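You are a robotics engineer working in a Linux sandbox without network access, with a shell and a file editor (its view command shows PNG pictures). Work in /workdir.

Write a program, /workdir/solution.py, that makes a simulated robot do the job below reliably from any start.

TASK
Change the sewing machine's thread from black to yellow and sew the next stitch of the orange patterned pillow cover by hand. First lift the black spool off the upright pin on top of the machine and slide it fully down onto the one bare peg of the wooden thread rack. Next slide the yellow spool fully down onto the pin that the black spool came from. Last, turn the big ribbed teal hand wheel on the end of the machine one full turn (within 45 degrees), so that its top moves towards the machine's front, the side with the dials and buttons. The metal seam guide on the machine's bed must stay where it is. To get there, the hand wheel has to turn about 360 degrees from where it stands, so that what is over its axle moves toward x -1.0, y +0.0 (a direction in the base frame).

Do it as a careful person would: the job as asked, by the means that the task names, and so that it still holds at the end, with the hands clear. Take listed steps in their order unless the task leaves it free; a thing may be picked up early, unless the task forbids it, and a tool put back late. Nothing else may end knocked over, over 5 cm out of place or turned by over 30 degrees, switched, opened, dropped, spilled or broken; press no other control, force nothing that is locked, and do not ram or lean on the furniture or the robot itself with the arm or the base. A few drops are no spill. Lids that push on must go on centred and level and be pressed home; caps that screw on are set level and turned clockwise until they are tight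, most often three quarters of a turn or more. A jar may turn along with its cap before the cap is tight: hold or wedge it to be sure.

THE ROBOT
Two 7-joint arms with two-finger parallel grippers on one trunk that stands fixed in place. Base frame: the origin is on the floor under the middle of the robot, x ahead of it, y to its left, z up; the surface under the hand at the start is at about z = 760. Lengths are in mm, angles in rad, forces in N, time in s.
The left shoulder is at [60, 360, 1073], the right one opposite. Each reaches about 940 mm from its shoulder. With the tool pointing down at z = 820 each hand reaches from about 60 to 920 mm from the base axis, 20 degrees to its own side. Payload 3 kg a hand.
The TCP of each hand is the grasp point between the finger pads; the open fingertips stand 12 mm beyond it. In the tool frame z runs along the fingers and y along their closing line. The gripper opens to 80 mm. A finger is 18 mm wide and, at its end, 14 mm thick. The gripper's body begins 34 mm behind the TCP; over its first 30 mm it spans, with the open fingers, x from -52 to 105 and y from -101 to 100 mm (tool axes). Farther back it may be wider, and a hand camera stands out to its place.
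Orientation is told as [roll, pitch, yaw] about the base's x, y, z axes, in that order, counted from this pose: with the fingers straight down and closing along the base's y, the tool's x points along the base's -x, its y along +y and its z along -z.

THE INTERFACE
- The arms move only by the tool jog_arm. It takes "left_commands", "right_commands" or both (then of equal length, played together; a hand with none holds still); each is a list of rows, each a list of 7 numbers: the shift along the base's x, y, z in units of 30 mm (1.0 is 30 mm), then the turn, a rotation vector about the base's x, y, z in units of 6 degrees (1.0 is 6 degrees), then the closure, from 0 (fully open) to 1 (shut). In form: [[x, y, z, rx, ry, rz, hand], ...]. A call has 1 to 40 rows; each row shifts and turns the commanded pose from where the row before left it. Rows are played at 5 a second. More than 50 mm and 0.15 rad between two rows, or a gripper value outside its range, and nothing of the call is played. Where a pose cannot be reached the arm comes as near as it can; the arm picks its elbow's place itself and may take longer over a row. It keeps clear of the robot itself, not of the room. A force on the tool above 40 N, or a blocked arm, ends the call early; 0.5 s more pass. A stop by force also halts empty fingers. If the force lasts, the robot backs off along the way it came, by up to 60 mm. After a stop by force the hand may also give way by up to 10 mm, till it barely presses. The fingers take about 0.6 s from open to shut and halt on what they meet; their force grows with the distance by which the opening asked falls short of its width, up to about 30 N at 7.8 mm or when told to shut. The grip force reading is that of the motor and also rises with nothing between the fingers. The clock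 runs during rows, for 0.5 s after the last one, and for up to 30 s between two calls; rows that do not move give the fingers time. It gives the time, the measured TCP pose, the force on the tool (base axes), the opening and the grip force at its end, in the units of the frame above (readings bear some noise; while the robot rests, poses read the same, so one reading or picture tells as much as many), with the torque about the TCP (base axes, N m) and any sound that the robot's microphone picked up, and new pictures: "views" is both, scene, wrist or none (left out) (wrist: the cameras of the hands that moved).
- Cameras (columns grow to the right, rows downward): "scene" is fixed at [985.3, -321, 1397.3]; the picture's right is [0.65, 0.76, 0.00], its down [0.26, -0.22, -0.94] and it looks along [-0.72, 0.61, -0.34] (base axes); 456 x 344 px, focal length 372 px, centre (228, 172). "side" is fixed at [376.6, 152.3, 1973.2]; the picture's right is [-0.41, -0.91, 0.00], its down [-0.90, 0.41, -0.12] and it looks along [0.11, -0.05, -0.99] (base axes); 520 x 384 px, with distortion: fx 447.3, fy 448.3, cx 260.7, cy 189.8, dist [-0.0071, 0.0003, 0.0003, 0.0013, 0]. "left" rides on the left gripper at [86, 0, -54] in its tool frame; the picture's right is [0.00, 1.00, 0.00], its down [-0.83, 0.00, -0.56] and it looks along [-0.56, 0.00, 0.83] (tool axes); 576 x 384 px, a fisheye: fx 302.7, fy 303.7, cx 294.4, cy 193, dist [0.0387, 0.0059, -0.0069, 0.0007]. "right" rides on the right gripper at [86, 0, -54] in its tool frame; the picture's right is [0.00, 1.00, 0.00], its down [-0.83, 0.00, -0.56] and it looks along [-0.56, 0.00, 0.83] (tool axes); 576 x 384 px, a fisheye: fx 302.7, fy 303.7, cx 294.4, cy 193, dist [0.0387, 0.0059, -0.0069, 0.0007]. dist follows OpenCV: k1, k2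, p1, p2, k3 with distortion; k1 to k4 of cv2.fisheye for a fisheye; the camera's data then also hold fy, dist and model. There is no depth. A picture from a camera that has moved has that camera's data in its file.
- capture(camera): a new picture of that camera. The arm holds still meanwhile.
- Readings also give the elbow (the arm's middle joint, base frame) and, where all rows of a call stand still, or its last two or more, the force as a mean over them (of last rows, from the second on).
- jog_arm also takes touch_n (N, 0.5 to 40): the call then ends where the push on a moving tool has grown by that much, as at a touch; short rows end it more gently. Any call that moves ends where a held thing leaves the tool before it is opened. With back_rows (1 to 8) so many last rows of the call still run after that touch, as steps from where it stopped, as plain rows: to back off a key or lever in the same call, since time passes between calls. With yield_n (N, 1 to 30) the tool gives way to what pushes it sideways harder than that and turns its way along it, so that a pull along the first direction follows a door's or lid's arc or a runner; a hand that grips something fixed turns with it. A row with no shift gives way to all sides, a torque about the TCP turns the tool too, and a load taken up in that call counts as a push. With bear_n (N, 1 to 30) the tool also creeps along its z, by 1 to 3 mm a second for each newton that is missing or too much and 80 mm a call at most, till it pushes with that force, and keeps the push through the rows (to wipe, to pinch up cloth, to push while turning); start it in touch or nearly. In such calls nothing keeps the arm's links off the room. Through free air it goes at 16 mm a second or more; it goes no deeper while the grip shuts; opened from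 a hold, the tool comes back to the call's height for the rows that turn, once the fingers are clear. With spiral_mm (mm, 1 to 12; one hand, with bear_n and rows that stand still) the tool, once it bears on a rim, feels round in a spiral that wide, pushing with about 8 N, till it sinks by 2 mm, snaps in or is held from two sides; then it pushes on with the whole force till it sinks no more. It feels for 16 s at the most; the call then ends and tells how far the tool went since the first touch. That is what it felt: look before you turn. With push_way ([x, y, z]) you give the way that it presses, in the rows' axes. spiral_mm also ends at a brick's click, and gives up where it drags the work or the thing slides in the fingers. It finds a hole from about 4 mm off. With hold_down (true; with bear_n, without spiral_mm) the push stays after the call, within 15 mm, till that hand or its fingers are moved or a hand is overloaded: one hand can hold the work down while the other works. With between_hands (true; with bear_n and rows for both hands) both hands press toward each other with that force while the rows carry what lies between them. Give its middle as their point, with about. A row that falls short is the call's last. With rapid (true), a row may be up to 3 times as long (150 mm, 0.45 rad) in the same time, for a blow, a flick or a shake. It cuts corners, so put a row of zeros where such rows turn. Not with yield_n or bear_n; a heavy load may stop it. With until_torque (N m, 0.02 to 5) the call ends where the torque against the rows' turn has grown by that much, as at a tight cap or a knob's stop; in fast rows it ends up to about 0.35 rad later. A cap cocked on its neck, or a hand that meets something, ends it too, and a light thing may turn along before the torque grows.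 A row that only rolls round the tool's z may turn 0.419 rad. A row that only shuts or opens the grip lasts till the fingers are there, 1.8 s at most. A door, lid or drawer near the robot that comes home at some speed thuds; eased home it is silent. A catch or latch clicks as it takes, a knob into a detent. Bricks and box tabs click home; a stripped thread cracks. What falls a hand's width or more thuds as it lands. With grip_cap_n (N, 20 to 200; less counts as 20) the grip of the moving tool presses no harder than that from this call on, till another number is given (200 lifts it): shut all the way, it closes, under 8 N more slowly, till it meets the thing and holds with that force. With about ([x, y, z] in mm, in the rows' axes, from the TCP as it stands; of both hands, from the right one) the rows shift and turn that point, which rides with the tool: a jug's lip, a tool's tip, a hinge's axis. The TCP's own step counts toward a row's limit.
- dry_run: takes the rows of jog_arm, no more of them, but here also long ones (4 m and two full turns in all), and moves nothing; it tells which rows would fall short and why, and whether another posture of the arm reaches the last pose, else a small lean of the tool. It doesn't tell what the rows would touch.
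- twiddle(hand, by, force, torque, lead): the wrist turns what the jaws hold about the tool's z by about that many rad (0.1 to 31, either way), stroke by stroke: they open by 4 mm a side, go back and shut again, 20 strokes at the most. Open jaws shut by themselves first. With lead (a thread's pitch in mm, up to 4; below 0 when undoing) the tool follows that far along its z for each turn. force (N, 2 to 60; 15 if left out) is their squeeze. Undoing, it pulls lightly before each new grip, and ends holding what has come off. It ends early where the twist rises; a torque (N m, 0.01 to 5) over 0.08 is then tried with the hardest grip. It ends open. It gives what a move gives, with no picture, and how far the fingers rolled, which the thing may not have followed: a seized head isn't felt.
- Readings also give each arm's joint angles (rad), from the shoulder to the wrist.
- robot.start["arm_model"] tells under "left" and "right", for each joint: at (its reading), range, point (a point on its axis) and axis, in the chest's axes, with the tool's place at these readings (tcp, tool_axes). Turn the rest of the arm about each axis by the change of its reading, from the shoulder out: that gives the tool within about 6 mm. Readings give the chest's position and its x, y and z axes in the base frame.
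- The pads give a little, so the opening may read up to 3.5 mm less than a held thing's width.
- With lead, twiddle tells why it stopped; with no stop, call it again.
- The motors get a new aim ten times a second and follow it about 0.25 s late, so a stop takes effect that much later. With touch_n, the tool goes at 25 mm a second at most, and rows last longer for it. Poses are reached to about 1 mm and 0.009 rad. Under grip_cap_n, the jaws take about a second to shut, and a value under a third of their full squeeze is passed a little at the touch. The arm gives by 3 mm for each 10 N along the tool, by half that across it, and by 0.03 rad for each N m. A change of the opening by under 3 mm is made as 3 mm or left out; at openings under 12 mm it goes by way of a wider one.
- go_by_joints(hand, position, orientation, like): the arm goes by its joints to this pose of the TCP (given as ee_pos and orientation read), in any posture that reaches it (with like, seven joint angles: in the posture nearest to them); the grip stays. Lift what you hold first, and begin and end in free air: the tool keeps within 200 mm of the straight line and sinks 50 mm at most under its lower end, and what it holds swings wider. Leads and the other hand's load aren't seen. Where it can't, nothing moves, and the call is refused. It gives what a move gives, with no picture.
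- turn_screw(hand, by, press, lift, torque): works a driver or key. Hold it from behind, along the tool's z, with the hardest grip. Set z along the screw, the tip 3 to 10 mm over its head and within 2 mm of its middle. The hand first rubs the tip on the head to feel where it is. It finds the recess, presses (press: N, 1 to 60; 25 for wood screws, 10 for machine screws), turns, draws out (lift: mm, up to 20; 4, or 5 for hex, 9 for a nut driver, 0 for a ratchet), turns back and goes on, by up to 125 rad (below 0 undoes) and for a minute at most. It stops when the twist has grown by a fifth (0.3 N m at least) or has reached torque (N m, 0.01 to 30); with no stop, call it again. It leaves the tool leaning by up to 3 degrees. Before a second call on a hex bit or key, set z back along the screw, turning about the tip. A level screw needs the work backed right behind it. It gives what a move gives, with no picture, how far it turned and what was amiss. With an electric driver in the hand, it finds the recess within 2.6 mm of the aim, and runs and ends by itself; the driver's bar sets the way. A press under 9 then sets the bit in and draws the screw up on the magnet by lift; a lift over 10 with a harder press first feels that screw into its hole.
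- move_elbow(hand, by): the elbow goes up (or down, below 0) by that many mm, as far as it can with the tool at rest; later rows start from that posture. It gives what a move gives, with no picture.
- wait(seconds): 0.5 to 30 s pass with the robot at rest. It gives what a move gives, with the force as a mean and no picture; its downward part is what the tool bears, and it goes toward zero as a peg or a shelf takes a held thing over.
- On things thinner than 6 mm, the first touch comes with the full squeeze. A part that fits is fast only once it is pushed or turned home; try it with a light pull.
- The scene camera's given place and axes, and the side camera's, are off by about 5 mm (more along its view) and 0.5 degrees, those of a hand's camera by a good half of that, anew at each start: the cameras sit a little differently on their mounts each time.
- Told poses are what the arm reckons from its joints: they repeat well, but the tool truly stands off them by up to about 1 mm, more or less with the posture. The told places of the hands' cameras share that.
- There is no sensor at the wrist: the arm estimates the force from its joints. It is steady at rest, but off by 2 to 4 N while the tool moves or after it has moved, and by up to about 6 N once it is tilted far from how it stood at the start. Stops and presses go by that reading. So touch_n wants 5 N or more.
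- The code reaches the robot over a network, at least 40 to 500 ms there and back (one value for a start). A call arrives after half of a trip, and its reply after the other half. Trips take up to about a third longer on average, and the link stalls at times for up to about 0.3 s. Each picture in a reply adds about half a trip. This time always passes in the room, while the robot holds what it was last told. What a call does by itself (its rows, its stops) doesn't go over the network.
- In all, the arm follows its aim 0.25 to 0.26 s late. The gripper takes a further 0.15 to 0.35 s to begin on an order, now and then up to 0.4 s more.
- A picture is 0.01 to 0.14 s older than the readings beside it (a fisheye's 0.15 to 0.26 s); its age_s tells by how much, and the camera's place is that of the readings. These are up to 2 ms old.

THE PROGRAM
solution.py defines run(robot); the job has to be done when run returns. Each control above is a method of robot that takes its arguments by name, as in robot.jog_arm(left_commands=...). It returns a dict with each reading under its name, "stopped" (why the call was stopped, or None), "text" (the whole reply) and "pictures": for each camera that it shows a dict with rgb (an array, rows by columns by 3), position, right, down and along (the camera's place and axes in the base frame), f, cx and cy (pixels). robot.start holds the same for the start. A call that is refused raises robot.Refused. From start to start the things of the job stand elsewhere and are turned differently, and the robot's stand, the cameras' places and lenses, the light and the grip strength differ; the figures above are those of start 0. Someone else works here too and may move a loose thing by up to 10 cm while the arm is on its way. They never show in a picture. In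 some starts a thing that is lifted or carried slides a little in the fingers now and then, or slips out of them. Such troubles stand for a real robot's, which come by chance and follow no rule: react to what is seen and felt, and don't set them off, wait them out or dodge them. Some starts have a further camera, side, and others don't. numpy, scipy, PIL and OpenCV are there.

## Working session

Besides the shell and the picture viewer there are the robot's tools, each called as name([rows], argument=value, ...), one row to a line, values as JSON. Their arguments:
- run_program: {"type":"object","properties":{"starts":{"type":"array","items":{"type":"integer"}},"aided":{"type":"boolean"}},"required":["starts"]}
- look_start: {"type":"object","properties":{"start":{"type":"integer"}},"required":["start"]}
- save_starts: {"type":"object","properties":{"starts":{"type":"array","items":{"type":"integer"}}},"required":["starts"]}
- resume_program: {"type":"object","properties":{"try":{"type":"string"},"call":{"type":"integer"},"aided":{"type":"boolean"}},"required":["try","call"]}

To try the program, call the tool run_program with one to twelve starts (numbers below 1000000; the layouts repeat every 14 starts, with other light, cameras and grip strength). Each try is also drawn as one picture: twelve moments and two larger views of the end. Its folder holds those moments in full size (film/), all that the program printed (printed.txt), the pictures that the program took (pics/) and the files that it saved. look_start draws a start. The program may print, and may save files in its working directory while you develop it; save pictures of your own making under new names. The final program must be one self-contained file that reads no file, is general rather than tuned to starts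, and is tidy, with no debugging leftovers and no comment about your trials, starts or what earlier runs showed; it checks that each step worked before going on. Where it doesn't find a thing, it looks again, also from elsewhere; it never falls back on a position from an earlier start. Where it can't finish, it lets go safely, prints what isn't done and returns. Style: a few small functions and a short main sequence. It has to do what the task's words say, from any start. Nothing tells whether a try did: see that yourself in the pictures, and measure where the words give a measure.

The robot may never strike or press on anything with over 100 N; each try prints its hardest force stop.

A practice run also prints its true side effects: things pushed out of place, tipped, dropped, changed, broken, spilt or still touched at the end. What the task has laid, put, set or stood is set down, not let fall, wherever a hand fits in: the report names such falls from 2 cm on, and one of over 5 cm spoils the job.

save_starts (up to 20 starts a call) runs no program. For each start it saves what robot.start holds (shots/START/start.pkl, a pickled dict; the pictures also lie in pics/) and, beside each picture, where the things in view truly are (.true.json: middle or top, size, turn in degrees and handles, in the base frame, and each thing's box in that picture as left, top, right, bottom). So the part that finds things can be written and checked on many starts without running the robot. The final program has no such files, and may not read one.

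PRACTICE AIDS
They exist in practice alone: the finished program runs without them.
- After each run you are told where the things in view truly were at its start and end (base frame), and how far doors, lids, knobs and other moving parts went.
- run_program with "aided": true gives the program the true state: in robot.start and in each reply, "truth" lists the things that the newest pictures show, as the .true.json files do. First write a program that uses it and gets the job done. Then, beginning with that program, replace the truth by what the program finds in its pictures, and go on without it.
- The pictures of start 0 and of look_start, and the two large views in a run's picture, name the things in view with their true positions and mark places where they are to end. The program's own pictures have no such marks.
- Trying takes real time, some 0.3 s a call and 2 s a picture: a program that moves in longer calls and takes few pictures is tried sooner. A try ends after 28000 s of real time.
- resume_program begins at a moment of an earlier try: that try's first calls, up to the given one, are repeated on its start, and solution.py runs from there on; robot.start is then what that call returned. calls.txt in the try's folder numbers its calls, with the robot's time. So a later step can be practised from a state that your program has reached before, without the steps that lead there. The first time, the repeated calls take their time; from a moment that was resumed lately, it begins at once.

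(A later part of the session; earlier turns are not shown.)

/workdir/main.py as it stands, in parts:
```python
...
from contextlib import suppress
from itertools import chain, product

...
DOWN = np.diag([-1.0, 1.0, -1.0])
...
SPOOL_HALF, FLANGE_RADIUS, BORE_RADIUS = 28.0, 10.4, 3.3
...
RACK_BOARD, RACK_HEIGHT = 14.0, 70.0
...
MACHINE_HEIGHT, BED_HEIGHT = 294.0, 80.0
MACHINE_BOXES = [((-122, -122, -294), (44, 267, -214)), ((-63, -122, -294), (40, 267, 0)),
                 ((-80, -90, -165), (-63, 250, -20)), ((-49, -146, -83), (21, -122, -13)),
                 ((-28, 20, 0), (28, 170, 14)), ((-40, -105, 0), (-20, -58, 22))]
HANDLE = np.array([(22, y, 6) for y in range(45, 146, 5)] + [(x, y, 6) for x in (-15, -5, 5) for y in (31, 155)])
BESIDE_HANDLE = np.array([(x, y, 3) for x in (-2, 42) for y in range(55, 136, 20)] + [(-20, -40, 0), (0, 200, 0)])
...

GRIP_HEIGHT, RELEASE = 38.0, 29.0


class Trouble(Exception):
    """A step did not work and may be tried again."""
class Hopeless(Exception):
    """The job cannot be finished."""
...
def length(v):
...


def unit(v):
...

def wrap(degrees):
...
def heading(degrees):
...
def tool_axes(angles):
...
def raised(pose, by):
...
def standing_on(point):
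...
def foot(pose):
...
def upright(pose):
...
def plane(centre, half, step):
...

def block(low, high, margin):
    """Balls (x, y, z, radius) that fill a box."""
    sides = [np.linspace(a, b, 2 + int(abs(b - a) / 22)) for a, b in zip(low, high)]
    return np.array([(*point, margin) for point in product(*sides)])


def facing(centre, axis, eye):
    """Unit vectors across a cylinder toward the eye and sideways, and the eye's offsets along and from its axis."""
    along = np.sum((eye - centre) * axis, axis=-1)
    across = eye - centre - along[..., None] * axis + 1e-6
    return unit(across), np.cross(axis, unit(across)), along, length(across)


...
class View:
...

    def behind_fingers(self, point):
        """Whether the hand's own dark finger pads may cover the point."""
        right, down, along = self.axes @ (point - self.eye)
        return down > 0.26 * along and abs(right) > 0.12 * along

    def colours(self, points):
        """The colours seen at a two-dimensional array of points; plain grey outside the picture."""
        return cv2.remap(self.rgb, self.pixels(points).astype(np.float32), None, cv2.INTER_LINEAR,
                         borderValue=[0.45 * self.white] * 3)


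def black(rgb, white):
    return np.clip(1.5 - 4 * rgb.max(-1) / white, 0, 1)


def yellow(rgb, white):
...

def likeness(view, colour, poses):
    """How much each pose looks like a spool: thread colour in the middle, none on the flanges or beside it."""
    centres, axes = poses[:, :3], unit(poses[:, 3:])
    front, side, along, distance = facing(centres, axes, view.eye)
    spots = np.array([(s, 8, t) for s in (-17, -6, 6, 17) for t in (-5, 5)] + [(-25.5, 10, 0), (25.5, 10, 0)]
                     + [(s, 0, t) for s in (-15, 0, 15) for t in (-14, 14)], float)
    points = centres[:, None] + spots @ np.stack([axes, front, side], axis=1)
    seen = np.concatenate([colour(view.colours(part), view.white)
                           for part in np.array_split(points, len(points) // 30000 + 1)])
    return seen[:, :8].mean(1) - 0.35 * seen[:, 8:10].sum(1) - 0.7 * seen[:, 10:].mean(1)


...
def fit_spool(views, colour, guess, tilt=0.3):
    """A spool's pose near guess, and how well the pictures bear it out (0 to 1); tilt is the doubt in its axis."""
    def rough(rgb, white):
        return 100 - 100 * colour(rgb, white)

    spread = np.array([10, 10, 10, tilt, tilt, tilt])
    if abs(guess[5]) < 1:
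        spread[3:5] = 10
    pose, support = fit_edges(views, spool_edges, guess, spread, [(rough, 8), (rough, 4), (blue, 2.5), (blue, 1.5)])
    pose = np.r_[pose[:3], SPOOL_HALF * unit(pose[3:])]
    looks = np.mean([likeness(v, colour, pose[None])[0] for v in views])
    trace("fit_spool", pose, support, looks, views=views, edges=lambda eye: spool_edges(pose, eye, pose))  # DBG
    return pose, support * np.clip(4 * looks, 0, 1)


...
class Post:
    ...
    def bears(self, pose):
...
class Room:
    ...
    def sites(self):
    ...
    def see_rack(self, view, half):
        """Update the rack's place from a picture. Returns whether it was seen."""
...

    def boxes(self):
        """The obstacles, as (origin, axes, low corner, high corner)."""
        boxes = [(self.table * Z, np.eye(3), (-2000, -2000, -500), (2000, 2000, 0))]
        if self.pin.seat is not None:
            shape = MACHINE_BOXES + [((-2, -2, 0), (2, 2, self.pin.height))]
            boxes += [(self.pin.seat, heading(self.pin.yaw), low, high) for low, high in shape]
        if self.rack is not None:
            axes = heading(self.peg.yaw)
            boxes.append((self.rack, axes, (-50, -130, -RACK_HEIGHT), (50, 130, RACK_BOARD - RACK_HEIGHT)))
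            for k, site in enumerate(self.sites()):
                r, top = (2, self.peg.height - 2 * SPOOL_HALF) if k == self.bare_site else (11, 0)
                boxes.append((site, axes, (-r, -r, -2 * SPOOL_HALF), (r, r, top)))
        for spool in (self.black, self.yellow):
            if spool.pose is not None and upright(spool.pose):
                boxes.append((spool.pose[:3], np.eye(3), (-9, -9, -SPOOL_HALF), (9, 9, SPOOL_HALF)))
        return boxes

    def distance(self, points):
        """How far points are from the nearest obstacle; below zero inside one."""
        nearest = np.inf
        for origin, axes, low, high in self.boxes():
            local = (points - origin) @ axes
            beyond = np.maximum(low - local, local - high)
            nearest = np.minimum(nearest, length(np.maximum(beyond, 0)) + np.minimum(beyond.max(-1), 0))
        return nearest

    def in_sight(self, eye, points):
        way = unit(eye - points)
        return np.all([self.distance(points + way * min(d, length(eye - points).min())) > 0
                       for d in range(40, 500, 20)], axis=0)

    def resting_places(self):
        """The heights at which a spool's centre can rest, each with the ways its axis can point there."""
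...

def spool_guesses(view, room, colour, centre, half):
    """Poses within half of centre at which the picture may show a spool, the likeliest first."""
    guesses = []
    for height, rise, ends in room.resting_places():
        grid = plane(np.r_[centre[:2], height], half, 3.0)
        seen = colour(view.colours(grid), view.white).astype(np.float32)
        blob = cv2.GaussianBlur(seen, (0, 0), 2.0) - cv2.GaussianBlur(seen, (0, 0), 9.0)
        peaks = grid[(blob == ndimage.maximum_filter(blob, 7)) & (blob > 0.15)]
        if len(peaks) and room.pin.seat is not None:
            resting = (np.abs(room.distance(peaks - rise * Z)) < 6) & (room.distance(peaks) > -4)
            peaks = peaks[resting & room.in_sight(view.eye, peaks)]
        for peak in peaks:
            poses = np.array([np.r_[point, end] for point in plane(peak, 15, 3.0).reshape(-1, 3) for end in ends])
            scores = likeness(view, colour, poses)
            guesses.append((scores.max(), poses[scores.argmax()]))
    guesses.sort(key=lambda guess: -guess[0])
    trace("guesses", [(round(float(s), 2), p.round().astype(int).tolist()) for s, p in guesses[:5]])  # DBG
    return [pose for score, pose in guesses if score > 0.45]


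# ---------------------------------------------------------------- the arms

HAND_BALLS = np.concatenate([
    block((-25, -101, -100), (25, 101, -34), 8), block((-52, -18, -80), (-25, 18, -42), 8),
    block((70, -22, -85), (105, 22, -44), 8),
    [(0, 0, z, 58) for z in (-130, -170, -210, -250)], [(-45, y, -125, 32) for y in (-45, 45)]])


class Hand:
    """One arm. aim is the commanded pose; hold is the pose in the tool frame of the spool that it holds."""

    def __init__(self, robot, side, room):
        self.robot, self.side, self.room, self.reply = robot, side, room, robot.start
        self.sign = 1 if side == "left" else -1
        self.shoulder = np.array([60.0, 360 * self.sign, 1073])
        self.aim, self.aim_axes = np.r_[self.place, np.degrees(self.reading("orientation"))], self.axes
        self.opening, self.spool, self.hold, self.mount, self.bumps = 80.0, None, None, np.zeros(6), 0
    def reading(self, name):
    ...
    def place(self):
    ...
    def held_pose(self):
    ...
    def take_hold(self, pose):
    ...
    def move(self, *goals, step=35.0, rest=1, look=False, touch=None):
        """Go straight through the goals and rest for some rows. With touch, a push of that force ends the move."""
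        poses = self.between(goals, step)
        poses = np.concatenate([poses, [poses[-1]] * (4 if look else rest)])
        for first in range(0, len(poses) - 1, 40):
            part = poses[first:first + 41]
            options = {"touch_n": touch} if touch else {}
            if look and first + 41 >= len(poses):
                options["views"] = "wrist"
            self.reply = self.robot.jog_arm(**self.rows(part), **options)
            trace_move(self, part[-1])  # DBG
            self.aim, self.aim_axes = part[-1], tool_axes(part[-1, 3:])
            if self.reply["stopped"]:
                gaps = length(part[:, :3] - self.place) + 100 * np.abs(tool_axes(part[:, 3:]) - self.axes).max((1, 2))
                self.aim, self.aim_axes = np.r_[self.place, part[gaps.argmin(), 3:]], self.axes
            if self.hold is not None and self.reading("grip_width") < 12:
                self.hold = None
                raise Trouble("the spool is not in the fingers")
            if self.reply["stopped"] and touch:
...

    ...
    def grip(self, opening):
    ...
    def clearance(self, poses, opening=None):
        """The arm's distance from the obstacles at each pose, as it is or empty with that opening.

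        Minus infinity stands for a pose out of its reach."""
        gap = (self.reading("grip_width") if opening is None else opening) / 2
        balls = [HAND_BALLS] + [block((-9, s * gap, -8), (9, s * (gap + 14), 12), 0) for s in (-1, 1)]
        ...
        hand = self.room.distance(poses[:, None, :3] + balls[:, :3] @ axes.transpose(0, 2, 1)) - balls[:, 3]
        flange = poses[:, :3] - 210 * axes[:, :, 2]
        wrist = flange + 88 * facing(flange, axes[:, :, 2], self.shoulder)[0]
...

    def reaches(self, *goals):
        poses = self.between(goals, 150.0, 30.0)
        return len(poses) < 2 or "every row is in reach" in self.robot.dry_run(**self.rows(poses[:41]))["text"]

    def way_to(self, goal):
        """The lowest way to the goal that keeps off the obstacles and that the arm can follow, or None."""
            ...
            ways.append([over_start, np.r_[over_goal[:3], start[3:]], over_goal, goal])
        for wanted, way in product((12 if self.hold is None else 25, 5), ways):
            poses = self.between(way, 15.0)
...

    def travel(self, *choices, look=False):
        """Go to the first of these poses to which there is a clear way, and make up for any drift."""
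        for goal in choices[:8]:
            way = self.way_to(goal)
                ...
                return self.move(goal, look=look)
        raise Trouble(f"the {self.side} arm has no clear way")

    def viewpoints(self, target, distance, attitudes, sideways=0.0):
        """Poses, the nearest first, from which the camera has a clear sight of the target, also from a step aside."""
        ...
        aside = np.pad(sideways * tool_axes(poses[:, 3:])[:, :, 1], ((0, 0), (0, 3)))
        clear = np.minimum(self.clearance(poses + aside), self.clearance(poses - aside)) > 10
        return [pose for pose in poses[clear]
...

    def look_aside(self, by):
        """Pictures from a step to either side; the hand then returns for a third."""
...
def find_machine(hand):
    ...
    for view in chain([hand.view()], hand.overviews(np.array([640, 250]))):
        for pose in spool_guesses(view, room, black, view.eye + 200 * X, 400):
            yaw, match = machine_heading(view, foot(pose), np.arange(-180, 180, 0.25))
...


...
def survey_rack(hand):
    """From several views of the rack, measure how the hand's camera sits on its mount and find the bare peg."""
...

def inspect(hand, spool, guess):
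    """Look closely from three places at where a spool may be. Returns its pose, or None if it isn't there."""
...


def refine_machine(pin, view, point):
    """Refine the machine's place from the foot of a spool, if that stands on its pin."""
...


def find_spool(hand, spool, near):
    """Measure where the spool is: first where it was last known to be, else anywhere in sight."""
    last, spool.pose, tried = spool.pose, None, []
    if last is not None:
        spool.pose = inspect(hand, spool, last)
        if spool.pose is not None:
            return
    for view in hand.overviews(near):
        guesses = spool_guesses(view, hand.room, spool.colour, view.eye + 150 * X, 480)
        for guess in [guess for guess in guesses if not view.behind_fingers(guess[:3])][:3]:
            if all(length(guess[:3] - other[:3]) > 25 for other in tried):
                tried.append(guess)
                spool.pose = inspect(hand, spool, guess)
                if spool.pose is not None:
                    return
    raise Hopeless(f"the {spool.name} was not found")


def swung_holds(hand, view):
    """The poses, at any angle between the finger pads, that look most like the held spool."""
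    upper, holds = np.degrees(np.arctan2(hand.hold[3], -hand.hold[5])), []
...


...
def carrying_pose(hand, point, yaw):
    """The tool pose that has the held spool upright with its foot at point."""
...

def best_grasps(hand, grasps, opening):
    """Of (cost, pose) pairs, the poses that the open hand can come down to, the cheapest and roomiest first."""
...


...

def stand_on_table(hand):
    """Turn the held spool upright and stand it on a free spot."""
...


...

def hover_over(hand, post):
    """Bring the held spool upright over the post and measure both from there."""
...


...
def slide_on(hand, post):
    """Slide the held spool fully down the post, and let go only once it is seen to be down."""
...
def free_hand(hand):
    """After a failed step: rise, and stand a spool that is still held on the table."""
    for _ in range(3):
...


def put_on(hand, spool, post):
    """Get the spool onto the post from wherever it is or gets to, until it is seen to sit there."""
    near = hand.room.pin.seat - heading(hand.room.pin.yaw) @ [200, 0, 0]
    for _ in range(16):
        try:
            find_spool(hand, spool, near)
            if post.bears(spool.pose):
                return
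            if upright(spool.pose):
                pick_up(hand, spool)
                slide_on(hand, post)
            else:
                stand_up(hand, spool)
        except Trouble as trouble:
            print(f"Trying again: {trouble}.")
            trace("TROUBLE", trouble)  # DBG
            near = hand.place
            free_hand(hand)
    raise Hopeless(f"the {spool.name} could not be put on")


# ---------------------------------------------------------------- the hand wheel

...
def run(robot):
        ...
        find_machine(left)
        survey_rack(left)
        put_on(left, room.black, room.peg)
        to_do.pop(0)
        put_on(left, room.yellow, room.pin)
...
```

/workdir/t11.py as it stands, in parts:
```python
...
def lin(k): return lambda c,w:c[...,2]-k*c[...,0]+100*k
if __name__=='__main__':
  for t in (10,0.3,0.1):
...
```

View /workdir/view/a.png

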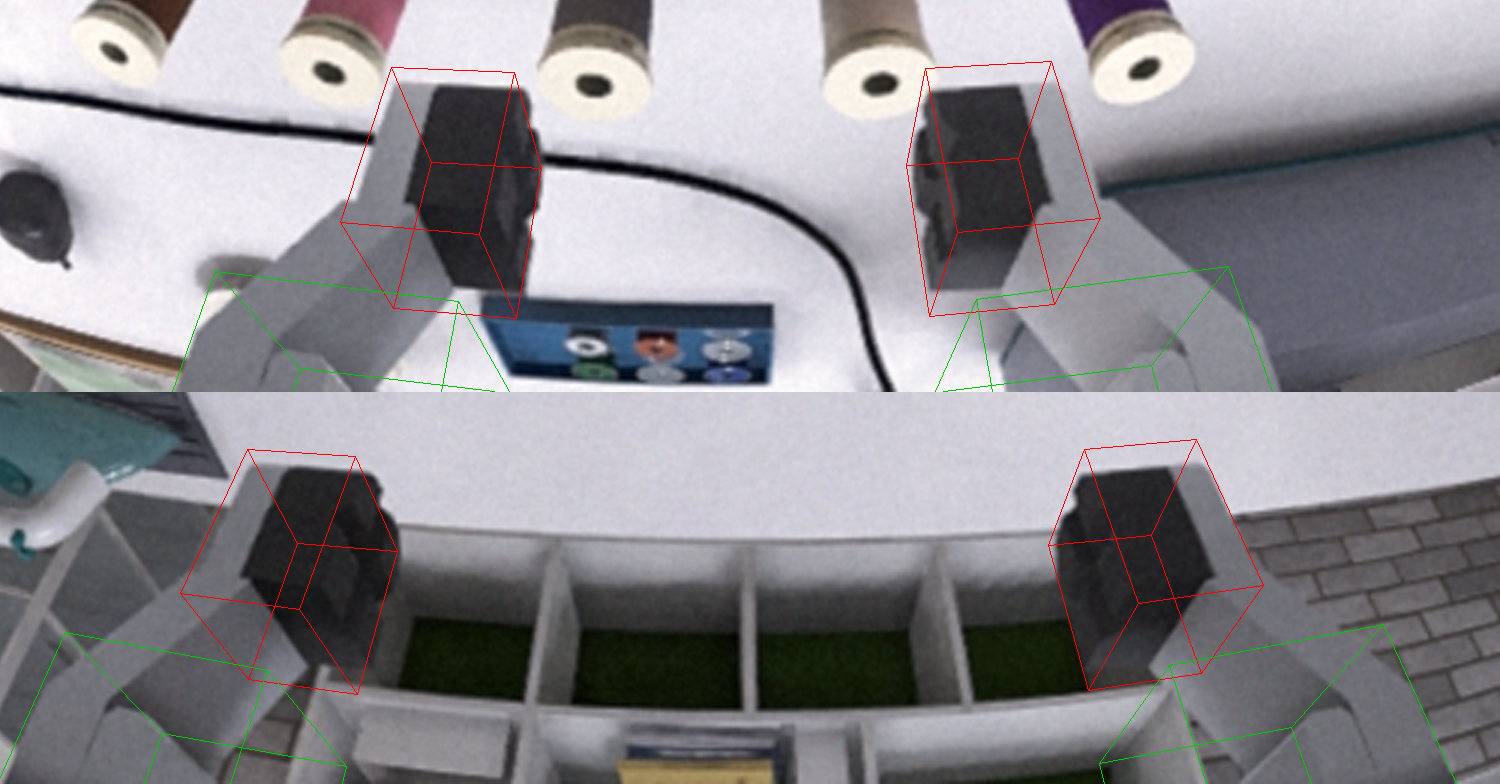

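```bash
cd /workdir && cp main.py main_v3.py && cat > ed.py <<'EOF'
s=open('main.py').read()
def rep(a,b,n=1):
    global s
    assert s.count(a)>=1,a
    if n==1: assert s.count(a)==1,(s.count(a),a)
    s=s.replace(a,b)
def between(a,b,new):
    global s
    i=s.index(a); j=s.index(b,i); s=s[:i]+new+s[j:]
def done():
    import ast; ast.parse(s); open('main.py','w').write(s)
EOF
python - <<'EOF'
exec(open('ed.py').read())
rep('import chain, product','import chain, islice, product')
between('MACHINE_BOXES =','HANDLE =','''MACHINE_BOXES = [((-122, -122, -294), (44, 267, -214)), ((-63, -126, -294), (44, 271, 0)),
                 ((-86, -96, -170), (-63, 256, -16)), ((-54, -151, -88), (26, -122, -10)),
                 ((-28, 20, 0), (28, 170, 14)), ((-40, -105, 0), (-20, -58, 22))]
''')
rep('GRIP_HEIGHT, RELEASE = 38.0, 29.0\n','GRIP_HEIGHT, RELEASE, LEANS = 38.0, 29.0, (-20, 0, 20, 45)\n')
between('def block','def facing','''def block(low, high, radius):
    """Balls (x, y, z, radius) that fill a box."""
    sides = [np.linspace(a + radius, b - radius, 2 + int((b - a - 2 * radius) / (10 + radius)))
             for a, b in zip(low, high)]
    return np.array([(*point, radius) for point in product(*sides)])


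''')
between('    def behind_fingers','    def colours','')
rep('''    return np.clip(1.5 - 4 * rgb.max(-1) / white, 0, 1)
''','''    brown = np.maximum((rgb[..., 0] - rgb[..., 2]) / white - 0.03, 0)
    return np.clip(1.5 - 4 * rgb.max(-1) / white - 10 * brown, 0, 1)
''')
between('def likeness','    spots = ','''def likeness(view, colour, poses, alone=0.7):
    """How much each pose looks like a spool: thread colour in the middle, none on the flanges or, if alone, beside."""
    centres, axes = poses[:, :3], unit(poses[:, 3:])
    front, side, _, _ = facing(centres, axes, view.eye)
''')
rep('- 0.7 * seen[:, 10:].mean(1)','- alone * seen[:, 10:].mean(1)')
rep('likeness(v, colour, pose[None])[0] for v in views','likeness(v, colour, pose[None], 0)[0] for v in views')
rep('np.clip(4 * looks, 0, 1)','np.clip(2 * looks, 0, 1)')
between('    def boxes(self)','    def in_sight','''    def boxes(self):
        """The square obstacles, as (origin, axes, low corner, high corner)."""
        yield self.table * Z, np.eye(3), (-2000, -2000, -500), (2000, 2000, 0)
        if self.pin.seat is not None:
            yield from ((self.pin.seat, heading(self.pin.yaw), low, high) for low, high in MACHINE_BOXES)
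        if self.rack is not None:
            yield self.rack, heading(self.peg.yaw), (-50, -130, -RACK_HEIGHT), (50, 130, RACK_BOARD - RACK_HEIGHT)

    def pillars(self):
        """The round upright obstacles, as (top, radius)."""
        yield from ((post.seat + post.height * Z, 3.5) for post in (self.pin, self.peg) if post.seat is not None)
        if self.rack is not None:
            yield from ((site, FLANGE_RADIUS) for k, site in enumerate(self.sites()) if k != self.bare_site)
        for spool in (self.black, self.yellow):
            if spool.pose is not None and upright(spool.pose):
                yield spool.pose[:3] + SPOOL_HALF * Z, FLANGE_RADIUS

    def distance(self, points):
        """How far points are from the nearest obstacle; below zero inside one."""
        def signed(beyond):
            return length(np.maximum(beyond, 0)) + np.minimum(beyond.max(-1), 0)

        nearest = np.inf
        for origin, axes, low, high in self.boxes():
            local = (points - origin) @ axes
            nearest = np.minimum(nearest, signed(np.maximum(low - local, local - high)))
        for top, radius in self.pillars():
            local = points - top
            nearest = np.minimum(nearest, signed(np.stack([length(local[..., :2]) - radius, local[..., 2]], axis=-1)))
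        return nearest

''')
between('def spool_guesses','# ---------------------------------------------------------------- the arms','''def spool_guesses(view, room, colour, centre, half):
    """(likeness, pose) pairs within half of centre where the picture may show a spool, the likeliest first."""
    guesses = []
    for height, rise, ends in room.resting_places():
        grid = plane(np.r_[centre[:2], height], half, 3.0)
        seen = colour(view.colours(grid), view.white).astype(np.float32)
        blob = cv2.GaussianBlur(seen, (0, 0), 2.0) - cv2.GaussianBlur(seen, (0, 0), 9.0)
        peaks = grid[(blob == ndimage.maximum_filter(blob, 7)) & (blob > 0.15)]
        if len(peaks) and room.pin.seat is not None:
            peaks = peaks[(np.abs(room.distance(peaks - rise * Z)) < 6) & room.in_sight(view.eye, peaks)]
        for peak in peaks:
            poses = np.array([np.r_[point, end] for point in plane(peak, 15, 3.0).reshape(-1, 3) for end in ends])
            scores = likeness(view, colour, poses)
            if scores.max() > 0.45 and room.distance(poses[scores.argmax(), :3]) > -4:
                guesses.append((scores.max(), poses[scores.argmax()]))
    guesses.sort(key=lambda guess: -guess[0])
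    trace("guesses", [(round(float(s), 2), p.round().astype(int).tolist()) for s, p in guesses[:4]])  # DBG
    return guesses


''')
between('HAND_BALLS =','class Hand','''HAND_BALLS = np.concatenate([
    block((-27, -103, -100), (27, 103, -34), 8), block((-55, -21, -80), (-25, 21, -39), 8),
    block((68, -25, -85), (109, 25, -38), 8),
    [(0, 0, z, 54) for z in (-130, -170, -210, -250)], [(-45, y, -125, 28) for y in (-45, 45)]])
FINGER_BALLS = np.concatenate([block((-9, 0, -8), (9, 14, 12), 0), block((-11, 4, -34), (11, 27, -14), 0)])


''')
rep('''            if self.hold is not None and self.reading("grip_width") < 12:
''','''            if self.hold is not None and (self.reading("grip_width") < 12 or "left the tool" in self.reply["text"]):
''')
between('''        gap = (self.reading("grip_width") if opening''','''        flange = poses''','''        held = [] if self.hold is None or opening is not None else [
            (*(self.hold[:3] + s * self.hold[3:]), FLANGE_RADIUS) for s in (-0.63, 0, 0.63)]
        balls = np.array([*FINGER_BALLS, *FINGER_BALLS * [1, -1, 1, 1], *HAND_BALLS, *held])
        spread = np.repeat([0.5, -0.5, 0], [len(FINGER_BALLS)] * 2 + [len(HAND_BALLS) + len(held)])[:, None] * Y
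        points = balls[:, :3] + np.multiply.outer(self.reading("grip_width") if opening is None else opening, spread)
        axes = tool_axes(poses[:, 3:])
        hand = self.room.distance(poses[:, None, :3] + points @ axes.transpose(0, 2, 1)) - balls[:, 3]
''')
rep('product((12 if self.hold is None else 25, 5), ways)','product((18 if self.hold is None else 28, 8), ways)')
between('''        for goal in choices[:8]:''','''        raise Trouble(f"the {self.side} arm has no''','''        failed = []
        for goal in choices:
            if len(failed) < 12 and all(length(goal - other) > 25 for other in failed):
                way = self.way_to(goal)
                if way is not None:
                    self.move(*way)
                    self.aim = np.r_[self.place, goal[3:]]
                    return self.move(goal, look=look)
                failed.append(goal)
''')
rep('self.clearance(poses - aside)) > 10','self.clearance(poses - aside)) > 14')
rep('''        for pose in spool_guesses(view, room, black''','''        for _, pose in spool_guesses(view, room, black''')
between('def inspect','def refine_machine','''def inspect(hand, spool, guess, turn):
    """Look closely, with the hand turned so, at where a spool may be. Returns its pose, or None if it isn't there."""
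    room = hand.room
    attitudes = [(0, pitch, room.pin.yaw + turn + yaw) for pitch in (0, 25, -20) for yaw in (0, -45, 45, -90, 90)]
    try:
        hand.travel(*hand.viewpoints(guess[:3], 165, attitudes, 35))
    except Trouble:
        return None
    views = hand.look_aside(35)
    room.see_rack(views[-1], 170)
    for start in [pose for _, pose in spool_guesses(views[-1], room, spool.colour, guess, 60)[:2]] + [guess]:
        sight = np.r_[unit(start[:3] - views[-1].eye), 0, 0, 0]
        starts = start + np.outer(sorted(range(-40, 21, 2), key=abs), sight)
        scores = sum(likeness(view, spool.colour, starts) for view in views)
        pose, support = fit_spool(views, spool.colour, starts[np.argmax(scores > scores.max() - 0.1)])
        if support > 0.55 and room.distance(pose[:3]) > -4:
            if upright(pose) or upright(-pose):
                pose[3:] = SPOOL_HALF * Z
                refine_machine(room.pin, views[-1], foot(pose))
            return pose
    return None


''')
between('def find_spool','def swung_holds','''def find_spool(hand, spool, near):
    """Measure where the spool is: where it was last, else after each overview at the likeliest place so far."""
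    def tries(pose):
        return sum(length(pose[:3] - other[:3]) < 25 for other in tried)

    guesses, tried, overviews = [] if spool.pose is None else [(0.7, spool.pose)], [], hand.overviews(near)
    spool.pose = None
    for _ in range(20):
        score, guess = max([(0, None)] + [(s - 0.25 * tries(pose), pose) for s, pose in guesses], key=lambda g: g[0])
        if score > 0.45:
            spool.pose = inspect(hand, spool, guess, (0, -70, 70)[tries(guess)])
            if spool.pose is not None:
                return
            tried.append(guess)
        for view in islice(overviews, 1):
            guesses += spool_guesses(view, hand.room, spool.colour, view.eye + 150 * X, 480)
    raise Hopeless(f"the {spool.name} was not found")


''')
between('def best_grasps','def hover_over','''def upright_grasps(pose, facing_yaw):
    """Rows of (tool pose, opening, cost) for taking an upright spool from above."""
    point = foot(pose) + GRIP_HEIGHT * Z
    return np.array([(*point, 0, lean, facing_yaw + yaw, opening, abs(yaw) / 20 + abs(lean) / 2 - opening / 6)
                     for yaw, lean, opening in product(range(-180, 181, 15), (0, -5, -10, -20, -30, 10), (44, 31))])


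def lying_grasps(pose):
    """The same for a lying spool: at best across one end, leaning so that it can then be stood up."""
    bearing, grasps = np.degrees(np.arctan2(pose[4], pose[3])), []
    across = product((0, -12, 12, -25, 25), (-16, -8, 0, 8, 16), (10, 23))
    for (skew, along, play), flip, lean, back in product([*across, (90, 0, 23)], (0, 180), LEANS, (6, 9, 12)):
        angles = (0, lean, wrap(bearing + flip + skew + 60) - 60)
        point = pose[:3] + along * heading(bearing + flip) @ X - back * tool_axes(angles)[:, 2]
        width = 2 * SPOOL_HALF if skew == 90 else 2 * FLANGE_RADIUS + abs(skew) / 2.5
        cost = (15 * ((skew, along, lean, back) != (0, -16, -20, 6)) + min(abs(skew), 40) / 8 + abs(along) / 16
                + abs(lean) / 20 + back - play / 6 + abs(angles[2]) / 120)
        grasps.append((*point, *angles, width + play, cost))
    return np.array(grasps)


def rise_clear(hand):
    """Rise till the hand and what it holds are clear of the things around."""
    poses = np.array([raised(hand.aim, by) for by in range(0, 101, 5)])
    gaps = hand.clearance(poses)
    return hand.move(poses[np.argmax(gaps >= min(20, gaps.max() - 1))], step=10, look=True)


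def pick_up(hand, spool):
    """Come down on the spool in the cheapest way that has room, grip it and lift it straight up."""
    grasps = upright_grasps(spool.pose, hand.room.pin.yaw) if upright(spool.pose) else lying_grasps(spool.pose)
    gaps = np.min([hand.clearance(raised(grasps[:, :6], up), grasps[:, 6]) for up in (0, 20, 40, 70)], axis=0)
    grasps = grasps[[k for k in np.argsort(grasps[:, 7] - np.minimum(gaps, 5)) if gaps[k] > -1.5]]
    hand.travel(*raised(grasps[:, :6], 70))
    chosen = grasps[length(raised(grasps[:, :6], 70) - hand.aim).argmin()]
    trace("GRASP", chosen, hand.clearance(chosen[None, :6], chosen[6]))  # DBG
    hand.grip(chosen[6])
    hand.move(raised(chosen[:6], 25), step=8, touch=15)
    hand.move(chosen[:6] + np.r_[hand.aim[:2] - hand.place[:2], 0, 0, 0, 0], step=5, touch=15)
    if hand.place[2] > chosen[2] + 6:
        raise Trouble(f"something is in the way of the {spool.name}")
    hand.grip(0)
    hand.take_hold(spool.pose)
    hand.spool, spool.pose = spool, None
    settle_hold(hand)
    hand.move(raised(hand.aim, 6), step=3)
    view = rise_clear(hand)
    if upright(hand.held_pose()):
        measure_hold(hand, view)
        rise_clear(hand)


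def settle_hold(hand):
    """The closing pads centre the spool and turn it square to them. Its end nearer the palm counts as the upper."""
    axis = Y if hand.reading("grip_width") > 40 else unit(hand.hold[3:] * [1, 0, 1])
    hand.hold = np.r_[hand.hold[:3] * [1, 0, 1], SPOOL_HALF * axis * (-1 if axis[2] > 0 else 1)]


def free_spots(hand):
    """Places on the table before the machine with room around them, the nearest first."""
    room = hand.room
    offsets = np.array(list(product((-310, -280, -250), range(-60, 341, 40), [room.table - room.pin.seat[2]])))
    spots = room.pin.seat + offsets @ heading(room.pin.yaw).T
    return sorted(spots, key=lambda spot: length(spot - hand.place) - 30 * min(room.distance(spot + 130 * Z), 128))


def resting_poses(hand):
    """(cost, tool pose) pairs that have the held spool standing on a free spot, or else lying toward the machine."""
    for (rank, spot), yaw in product(enumerate(free_spots(hand)[:9:2]), hand.room.pin.yaw + np.arange(-180, 91, 30)):
        cost = 40 * rank + abs(yaw - hand.aim[5])
        if abs(hand.hold[4]) < 10:
            yield cost, carrying_pose(hand, spot, yaw)
        for lean in LEANS:
            axes = tool_axes((0, lean, yaw))
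            _, askew, slope = np.abs(axes @ hand.hold[3:] @ heading(hand.room.pin.yaw))
            if slope < 4:
                yield 500 + 30 * askew + cost, np.r_[spot + FLANGE_RADIUS * Z - axes @ hand.hold[:3], 0, lean, yaw]


def put_down(hand):
    """Set the held spool down on a free spot, let go and rise."""
    poses = np.array([pose for _, pose in sorted(resting_poses(hand), key=lambda choice: choice[0])])
    clear = np.minimum(hand.clearance(raised(poses, 6), 45) - 4, hand.clearance(raised(poses, 45)) - 10) > 0
    view = hand.travel(*raised(poses[clear], 45), look=True)
    with suppress(Trouble):
        measure_hold(hand, view)
    if upright(hand.held_pose()):
        hand.move(carrying_pose(hand, foot(hand.held_pose()), hand.aim[5]))
    pose = hand.held_pose()
    gap = pose[2] - hand.room.table - (SPOOL_HALF if upright(pose) else FLANGE_RADIUS)
    hand.move(raised(hand.aim, 8 - gap), step=10)
    hand.move(raised(hand.aim, -9), step=2, touch=12)
    hand.spool.pose = hand.held_pose()
    hand.grip(min(hand.reading("grip_width") + 24, 80))
    hand.move(raised(hand.aim, 70), step=12)


''')
rep('stand_on_table(hand)','put_down(hand)',0)
rep('and stand a spool that is still held on the table.','and put down a spool that is still held.')
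between('def put_on','# ---------------------------------------------------------------- the hand wheel','''def put_on(hand, spool, post):
    """Get the spool onto the post from wherever it is or gets to, until it is seen to sit there."""
    for _ in range(16):
        try:
            find_spool(hand, spool, hand.place if spool.pose is None else spool.pose)
            if post.bears(spool.pose):
                return
            pick_up(hand, spool)
            if upright(hand.held_pose()):
                slide_on(hand, post)
            else:
                put_down(hand)
        except Trouble as trouble:
            print(f"Trying again: {trouble}.")
            trace("TROUBLE", trouble)  # DBG
            free_hand(hand)
    raise Hopeless(f"the {spool.name} could not be put on")


''')
rep('''        survey_rack(left)
''','''        survey_rack(left)
        find_spool(left, room.yellow, room.pin.seat - heading(room.pin.yaw) @ [200, 0, 0])
''')
done()
EOF
cat > t14.py <<'EOF'
import sys,time
src=open('main.py').read(); exec(src)
np.set_printoptions(precision=0,suppress=True,linewidth=220)
G=[]
def trace(*a,**k):
    if a[0]=='GRASP': G.append('%s gap %.1f'%(a[1][3:],a[2][0]))
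def trace_move(*a): pass
def measure_hold(*a): pass
class R:
    class Refused(Exception): pass
    def __init__(s,p):
        s.p=np.array(p,float); s.R=DOWN.copy(); s.w=80; s.n=0; s.start=s.rep(); s.stop=21
    def rep(s): return dict(left_ee_pos=s.p.copy(),left_orientation=Rotation.from_matrix(s.R@DOWN).as_euler('xyz'),left_grip_width=s.w,stopped=None,pictures={},text='')
    def dry_run(s,**k): return dict(text='every row is in reach')
    def jog_arm(s,left_commands,**k):
        for r in np.array(left_commands):
            s.p+=30*r[:3]; s.R=Rotation.from_rotvec(6*r[3:6],degrees=True).as_matrix()@s.R; s.n+=1
            if r[6]==1: s.w=56 if s.w>55 else 21
            else: s.w=80*(1-r[6])
        return s.rep()
Hand.view=lambda s:None
def case(pin,c,a,yel=None):
    room=mk(pin); rb=R([450,200,1240]); hand=Hand(rb,'left',room); sp=room.black; sp.pose=np.r_[c,28*heading(a)@X]; t=time.time(); G.clear(); res=''
    if yel is not None: room.yellow.pose=standing_on(np.r_[yel,760])
    try:
        for _ in range(3):
            pick_up(hand,sp)
            if upright(hand.held_pose()): res+=' DONE'; break
            put_down(hand); res+=' %s'%(sp.pose-np.r_[pin[:2],0,0,0,0])
    except Trouble as e: res+=' FAIL %s held=%s'%(e,hand.hold is not None)
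    print(pin[:2],c-np.r_[pin[:2],0],'%3.0f'%a,G[:1],res,'%.0fs'%(time.time()-t),flush=True)
def mk(pin):
    room=Room(); room.pin.seat=pin; room.rack=np.r_[pin[:2]+[-292,-272],830]; room.bare_site=2; room.peg.seat=room.sites()[2]-56*Z; return room
if __name__=='__main__':
  rng=np.random.default_rng(int(sys.argv[1]))
  if sys.argv[1]=='0':
    case(np.array([722,272,1054.]),np.array([426.5,10.4,784]),116.5,(496,393)); case(np.array([672,272,1054.]),np.array([384.2,65,784.5]),71,(483,435)); case(np.array([672,322,1054.]),np.array([419.6,81,786]),6,(467,320)); case(np.array([672,272,1054.]),np.array([436,253,770]),64)
  for k in range(int(sys.argv[2])):
    pin=np.array([rng.choice([622,672,722]),rng.choice([222,272,322]),1054.]); room=mk(pin)
    while 1:
        floor=rng.choice([760,760,840,1054,774,774]); c=np.r_[pin[:2]+[rng.uniform(-420,20),rng.uniform(-420,300)],floor+10.4]; a=rng.uniform(0,180)
        end=28*heading(a)@X; P=c+np.outer([-.63,0,.63],end); yel=pin[:2]+[rng.uniform(-245,-180),rng.uniform(-70,190)]
        if room.distance(P).min()>10.3 and abs(room.distance(c-10.4*Z))<.1 and length(c[:2]-yel)>45: break
    case(pin,c,a,yel)
EOF
timeout 560 python t14.py 0 24
```

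```text
[722. 272.] [-296. -262.  784.] 116 ['[  0.   0. -52.  49.  26.] gap 0.0']  [-280.  -20.  769.  -28.    0.    0.] [-310.   20.  787.    0.    0.   28.] DONE 11s
[672. 272.] [-288. -207.  784.]  71 ['[  0.   0. -97.  49.  26.] gap 0.0']  [-280.  -20.  769.   28.   -0.    0.] [-250.  -20.  787.    0.    0.   28.] DONE 10s
[672. 322.] [-252. -241.  786.]   6 ['[   0.  -20. -174.   44.    6.] gap 6.4']  [-250.  180.  787.   -0.    0.   28.] DONE 9s
[672. 272.] [-236.  -19.  770.]  64 ['[  0. -20.  64.  44.   5.] gap 1.3']  [-250.  -20.  787.    0.    0.   28.] DONE 5s
[722. 272.] [-320.   29.  770.]  15 ['[   0.  -20. -165.   44.    6.] gap 1.7']  [-310.   20.  787.    0.    0.   28.] DONE 6s
[722. 222.] [ -34. -378.  770.]  61 ['[ 0. 20. 73. 49. 20.] gap 1.7']  FAIL the left arm has no clear way held=True 33s
[722. 322.] [-289.   64.  770.]  36 ['[  0. -20.  36.  44.   4.] gap 1.7']  [-310.   60.  787.    0.    0.   28.] DONE 5s
[672. 222.] [-303.  -32.  770.]  80 ['[   0.  -20. -100.   44.    5.] gap 1.7']  [-310.  -20.  787.    0.    0.   28.] DONE 5s
[722. 322.] [ -11. -372.  770.] 151 ['[  0. -20. -29.  44.   4.] gap 1.7']  [-250.  140.  787.    0.   -0.   28.] DONE 5s
[672. 222.] [-365. -212.  770.] 106 ['[  0. -20.  16.  79.  23.] gap -1.2']  [-310.  -20.  769.  -28.   -0.    0.] [-280.   20.  787.    0.   -0.   28.] DONE 11s
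[622. 222.] [  -5. -329.  770.] 156 ['[  0. -20. -24.  44.   4.] gap 1.7']  [-280.  140.  787.   -0.   -0.   28.] DONE 6s
[672. 272.] [-417.  136.  770.] 176 ['[ 0. 45. -4. 44. 19.] gap -0.2']  [-310.  140.  769.   24.   14.    0.] [-280.  140.  787.    0.    0.   28.] DONE 13s
[672. 322.] [-124. -280.  770.] 104 ['[  0. -20. -76.  44.   5.] gap 1.7']  [-280.   20.  787.   -0.    0.   28.] DONE 6s
[622. 222.] [ -17. -328.  770.]  13 ['[  0. -20.  13.  44.   4.] gap 1.7']  [-280.   20.  787.    0.    0.   28.] DONE 6s
[722. 322.] [-197.  149.  770.]  17 ['[  0. -20.  17.  44.   4.] gap 1.7']  [-250.  140.  787.    0.    0.   28.] DONE 6s
[672. 322.] [ -62.   14. 1064.] 118 ['[  0. -20. -62.  44.   5.] gap 1.7']  [-280.   20.  787.    0.    0.   28.] DONE 6s
[672. 272.] [ -34. -357.  770.] 128 ['[  0. -20. -52.  44.   5.] gap 1.7']  [-280.   20.  787.   -0.    0.   28.] DONE 6s
[672. 322.] [ -69. -258.  770.]  65 ['[  0. -20.  65.  44.   5.] gap 1.7']  [-310.  140.  787.    0.   -0.   28.] DONE 5s
[672. 222.] [-388.  -77.  770.]  77 ['[   0.    0. -103.   44.   18.] gap 4.4']  [-310.  -20.  769.   28.    0.    0.] [-310.   20.  787.    0.    0.   28.] DONE 10s
[672. 322.] [-107.  -10.  850.] 149 ['[  0. -20.  -6.  54.  22.] gap -0.7']  [-250.  -20.  769.  -24.   14.    0.] [-250.  -20.  769.   28.    0.   -0.] [-250.  -20.  769.   28.    0.   -0.] 27s
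[622. 272.] [-343.   66.  770.]  65 ['[ 0. 45. 65. 44. 20.] gap -0.2']  [-310.   60.  769.   24.  -14.    0.] [-280.   20.  787.    0.    0.   28.] DONE 13s
[622. 272.] [-195. -403.  770.]  29 ['[   0.  -20. -151.   44.    5.] gap 1.7']  [-280.   20.  787.    0.    0.   28.] DONE 6s
[622. 272.] [-151. -367.  770.]  44 ['[   0.  -20. -136.   44.    5.] gap 1.7']  [-250.  220.  787.    0.   -0.   28.] DONE 6s
[672. 322.] [-210. -236.  770.]  13 ['[   0.  -20. -167.   44.    6.] gap 1.7']  [-310.  180.  787.   -0.   -0.   28.] DONE 17s
[672. 272.] [   9. -343.  770.]  81 ['[  0.   0. -99.  44.  18.] gap 4.4']  [-310.   60.  769.   28.    0.    0.] [-310.  140.  787.    0.    0.   28.] DONE 12s
[672. 322.] [-248.  -84.  770.] 148 ['[  0.   0. -57.  54.  22.] gap 4.4']  [-250.  -20.  769.  -28.    0.    0.] [-250.  -20.  769.  -28.    0.    0.] [-250.  -20.  769.  -28.    0.    0.] 13s
[722. 322.] [-418. -187.  770.] 178 ['[ 0.  0. -2. 44. 17.] gap 4.4']  [-310.  -20.  769.  -28.    0.    0.] [-280.  -20.  787.   -0.    0.   28.] DONE 10s
[672. 222.] [-320.  140.  770.]  31 ['[   0.  -20. -149.   44.    5.] gap 1.7']  [-310.  220.  787.    0.   -0.   28.] DONE 8s
```

```bash
cd /workdir
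python - <<'EOF'
exec(open('ed.py').read())
rep('product((-310, -280, -250), range','product((-315, -280), range')
rep('            if slope < 4:\n','            if slope < 4 and length((spot - hand.place)[:2]) > 60:\n')
done()
EOF
cat > t15.py <<'EOF'
import sys
__name__='x'; exec(open('t14.py').read())
_w=Hand.way_to
def way_to(s,goal):
    w=_w(s,goal); print('   way',s.aim,goal,s.clearance(np.array([s.aim,goal])),None if w is None else len(w))
    if w is None: print('      up',s.clearance(np.array([raised(s.aim,k) for k in range(0,500,40)])),s.clearance(np.array([raised(goal,k) for k in range(0,500,40)])))
    return w
Hand.way_to=way_to
case(np.array([722,222,1054.]),np.array([722-34,222-378,770.4]),61)
EOF
python t15.py | cut -c1-200 | head -20
```

```text
   way [ 450.  200. 1240.    0.    0.    0.] [ 689. -154.  846.    0.   20.   73.] [260.  43.] 1
   way [ 689. -154.  797.    0.   20.   73.] [444. 202. 821.   0.  20.   0.] [21. 44.] 3
   way [444. 202. 845.   0.  20.   0.] [424. 202. 845.   0. -20.   0.] [59. 57.] 1
   way [424. 202. 801.   0. -20.   0.] [410. 207. 851.   0.  70.  60.] [25. 45.] 2
   way [410. 207. 875.   0.  70.  60.] [407. 202. 867.   0.   0.   0.] [49. 42.] 1
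[722. 222.] [ -34. -378.  770.]  61 ['[ 0. 20. 73. 49. 20.] gap 1.7']  [-280.  -20.  769.   28.    0.    0.] [-315.  -20.  787.    0.    0.   28.] DONE 10s
```

```bash
cd /workdir && wc -l main.py && ls
```

```text
1071 main.py
D.pkl
base_dev.py
build.py
camlib.py
drop.py
dv.py
ed.py
held.pkl
hv.py
main.py
main_v1.py
main_v2.py
main_v3.py
mont.py
pics
runs
shim.py
shots
showlog.py
sl.py
solution.py
start0
t1.py
t10.py
t11.py
t12.py
t13.py
t14.py
t15.py
t16.py
t17.py
t2.py
t3.py
t4.py
t5.py
t6.py
t7.py
t8.py
t9.py
view
vis.py
```

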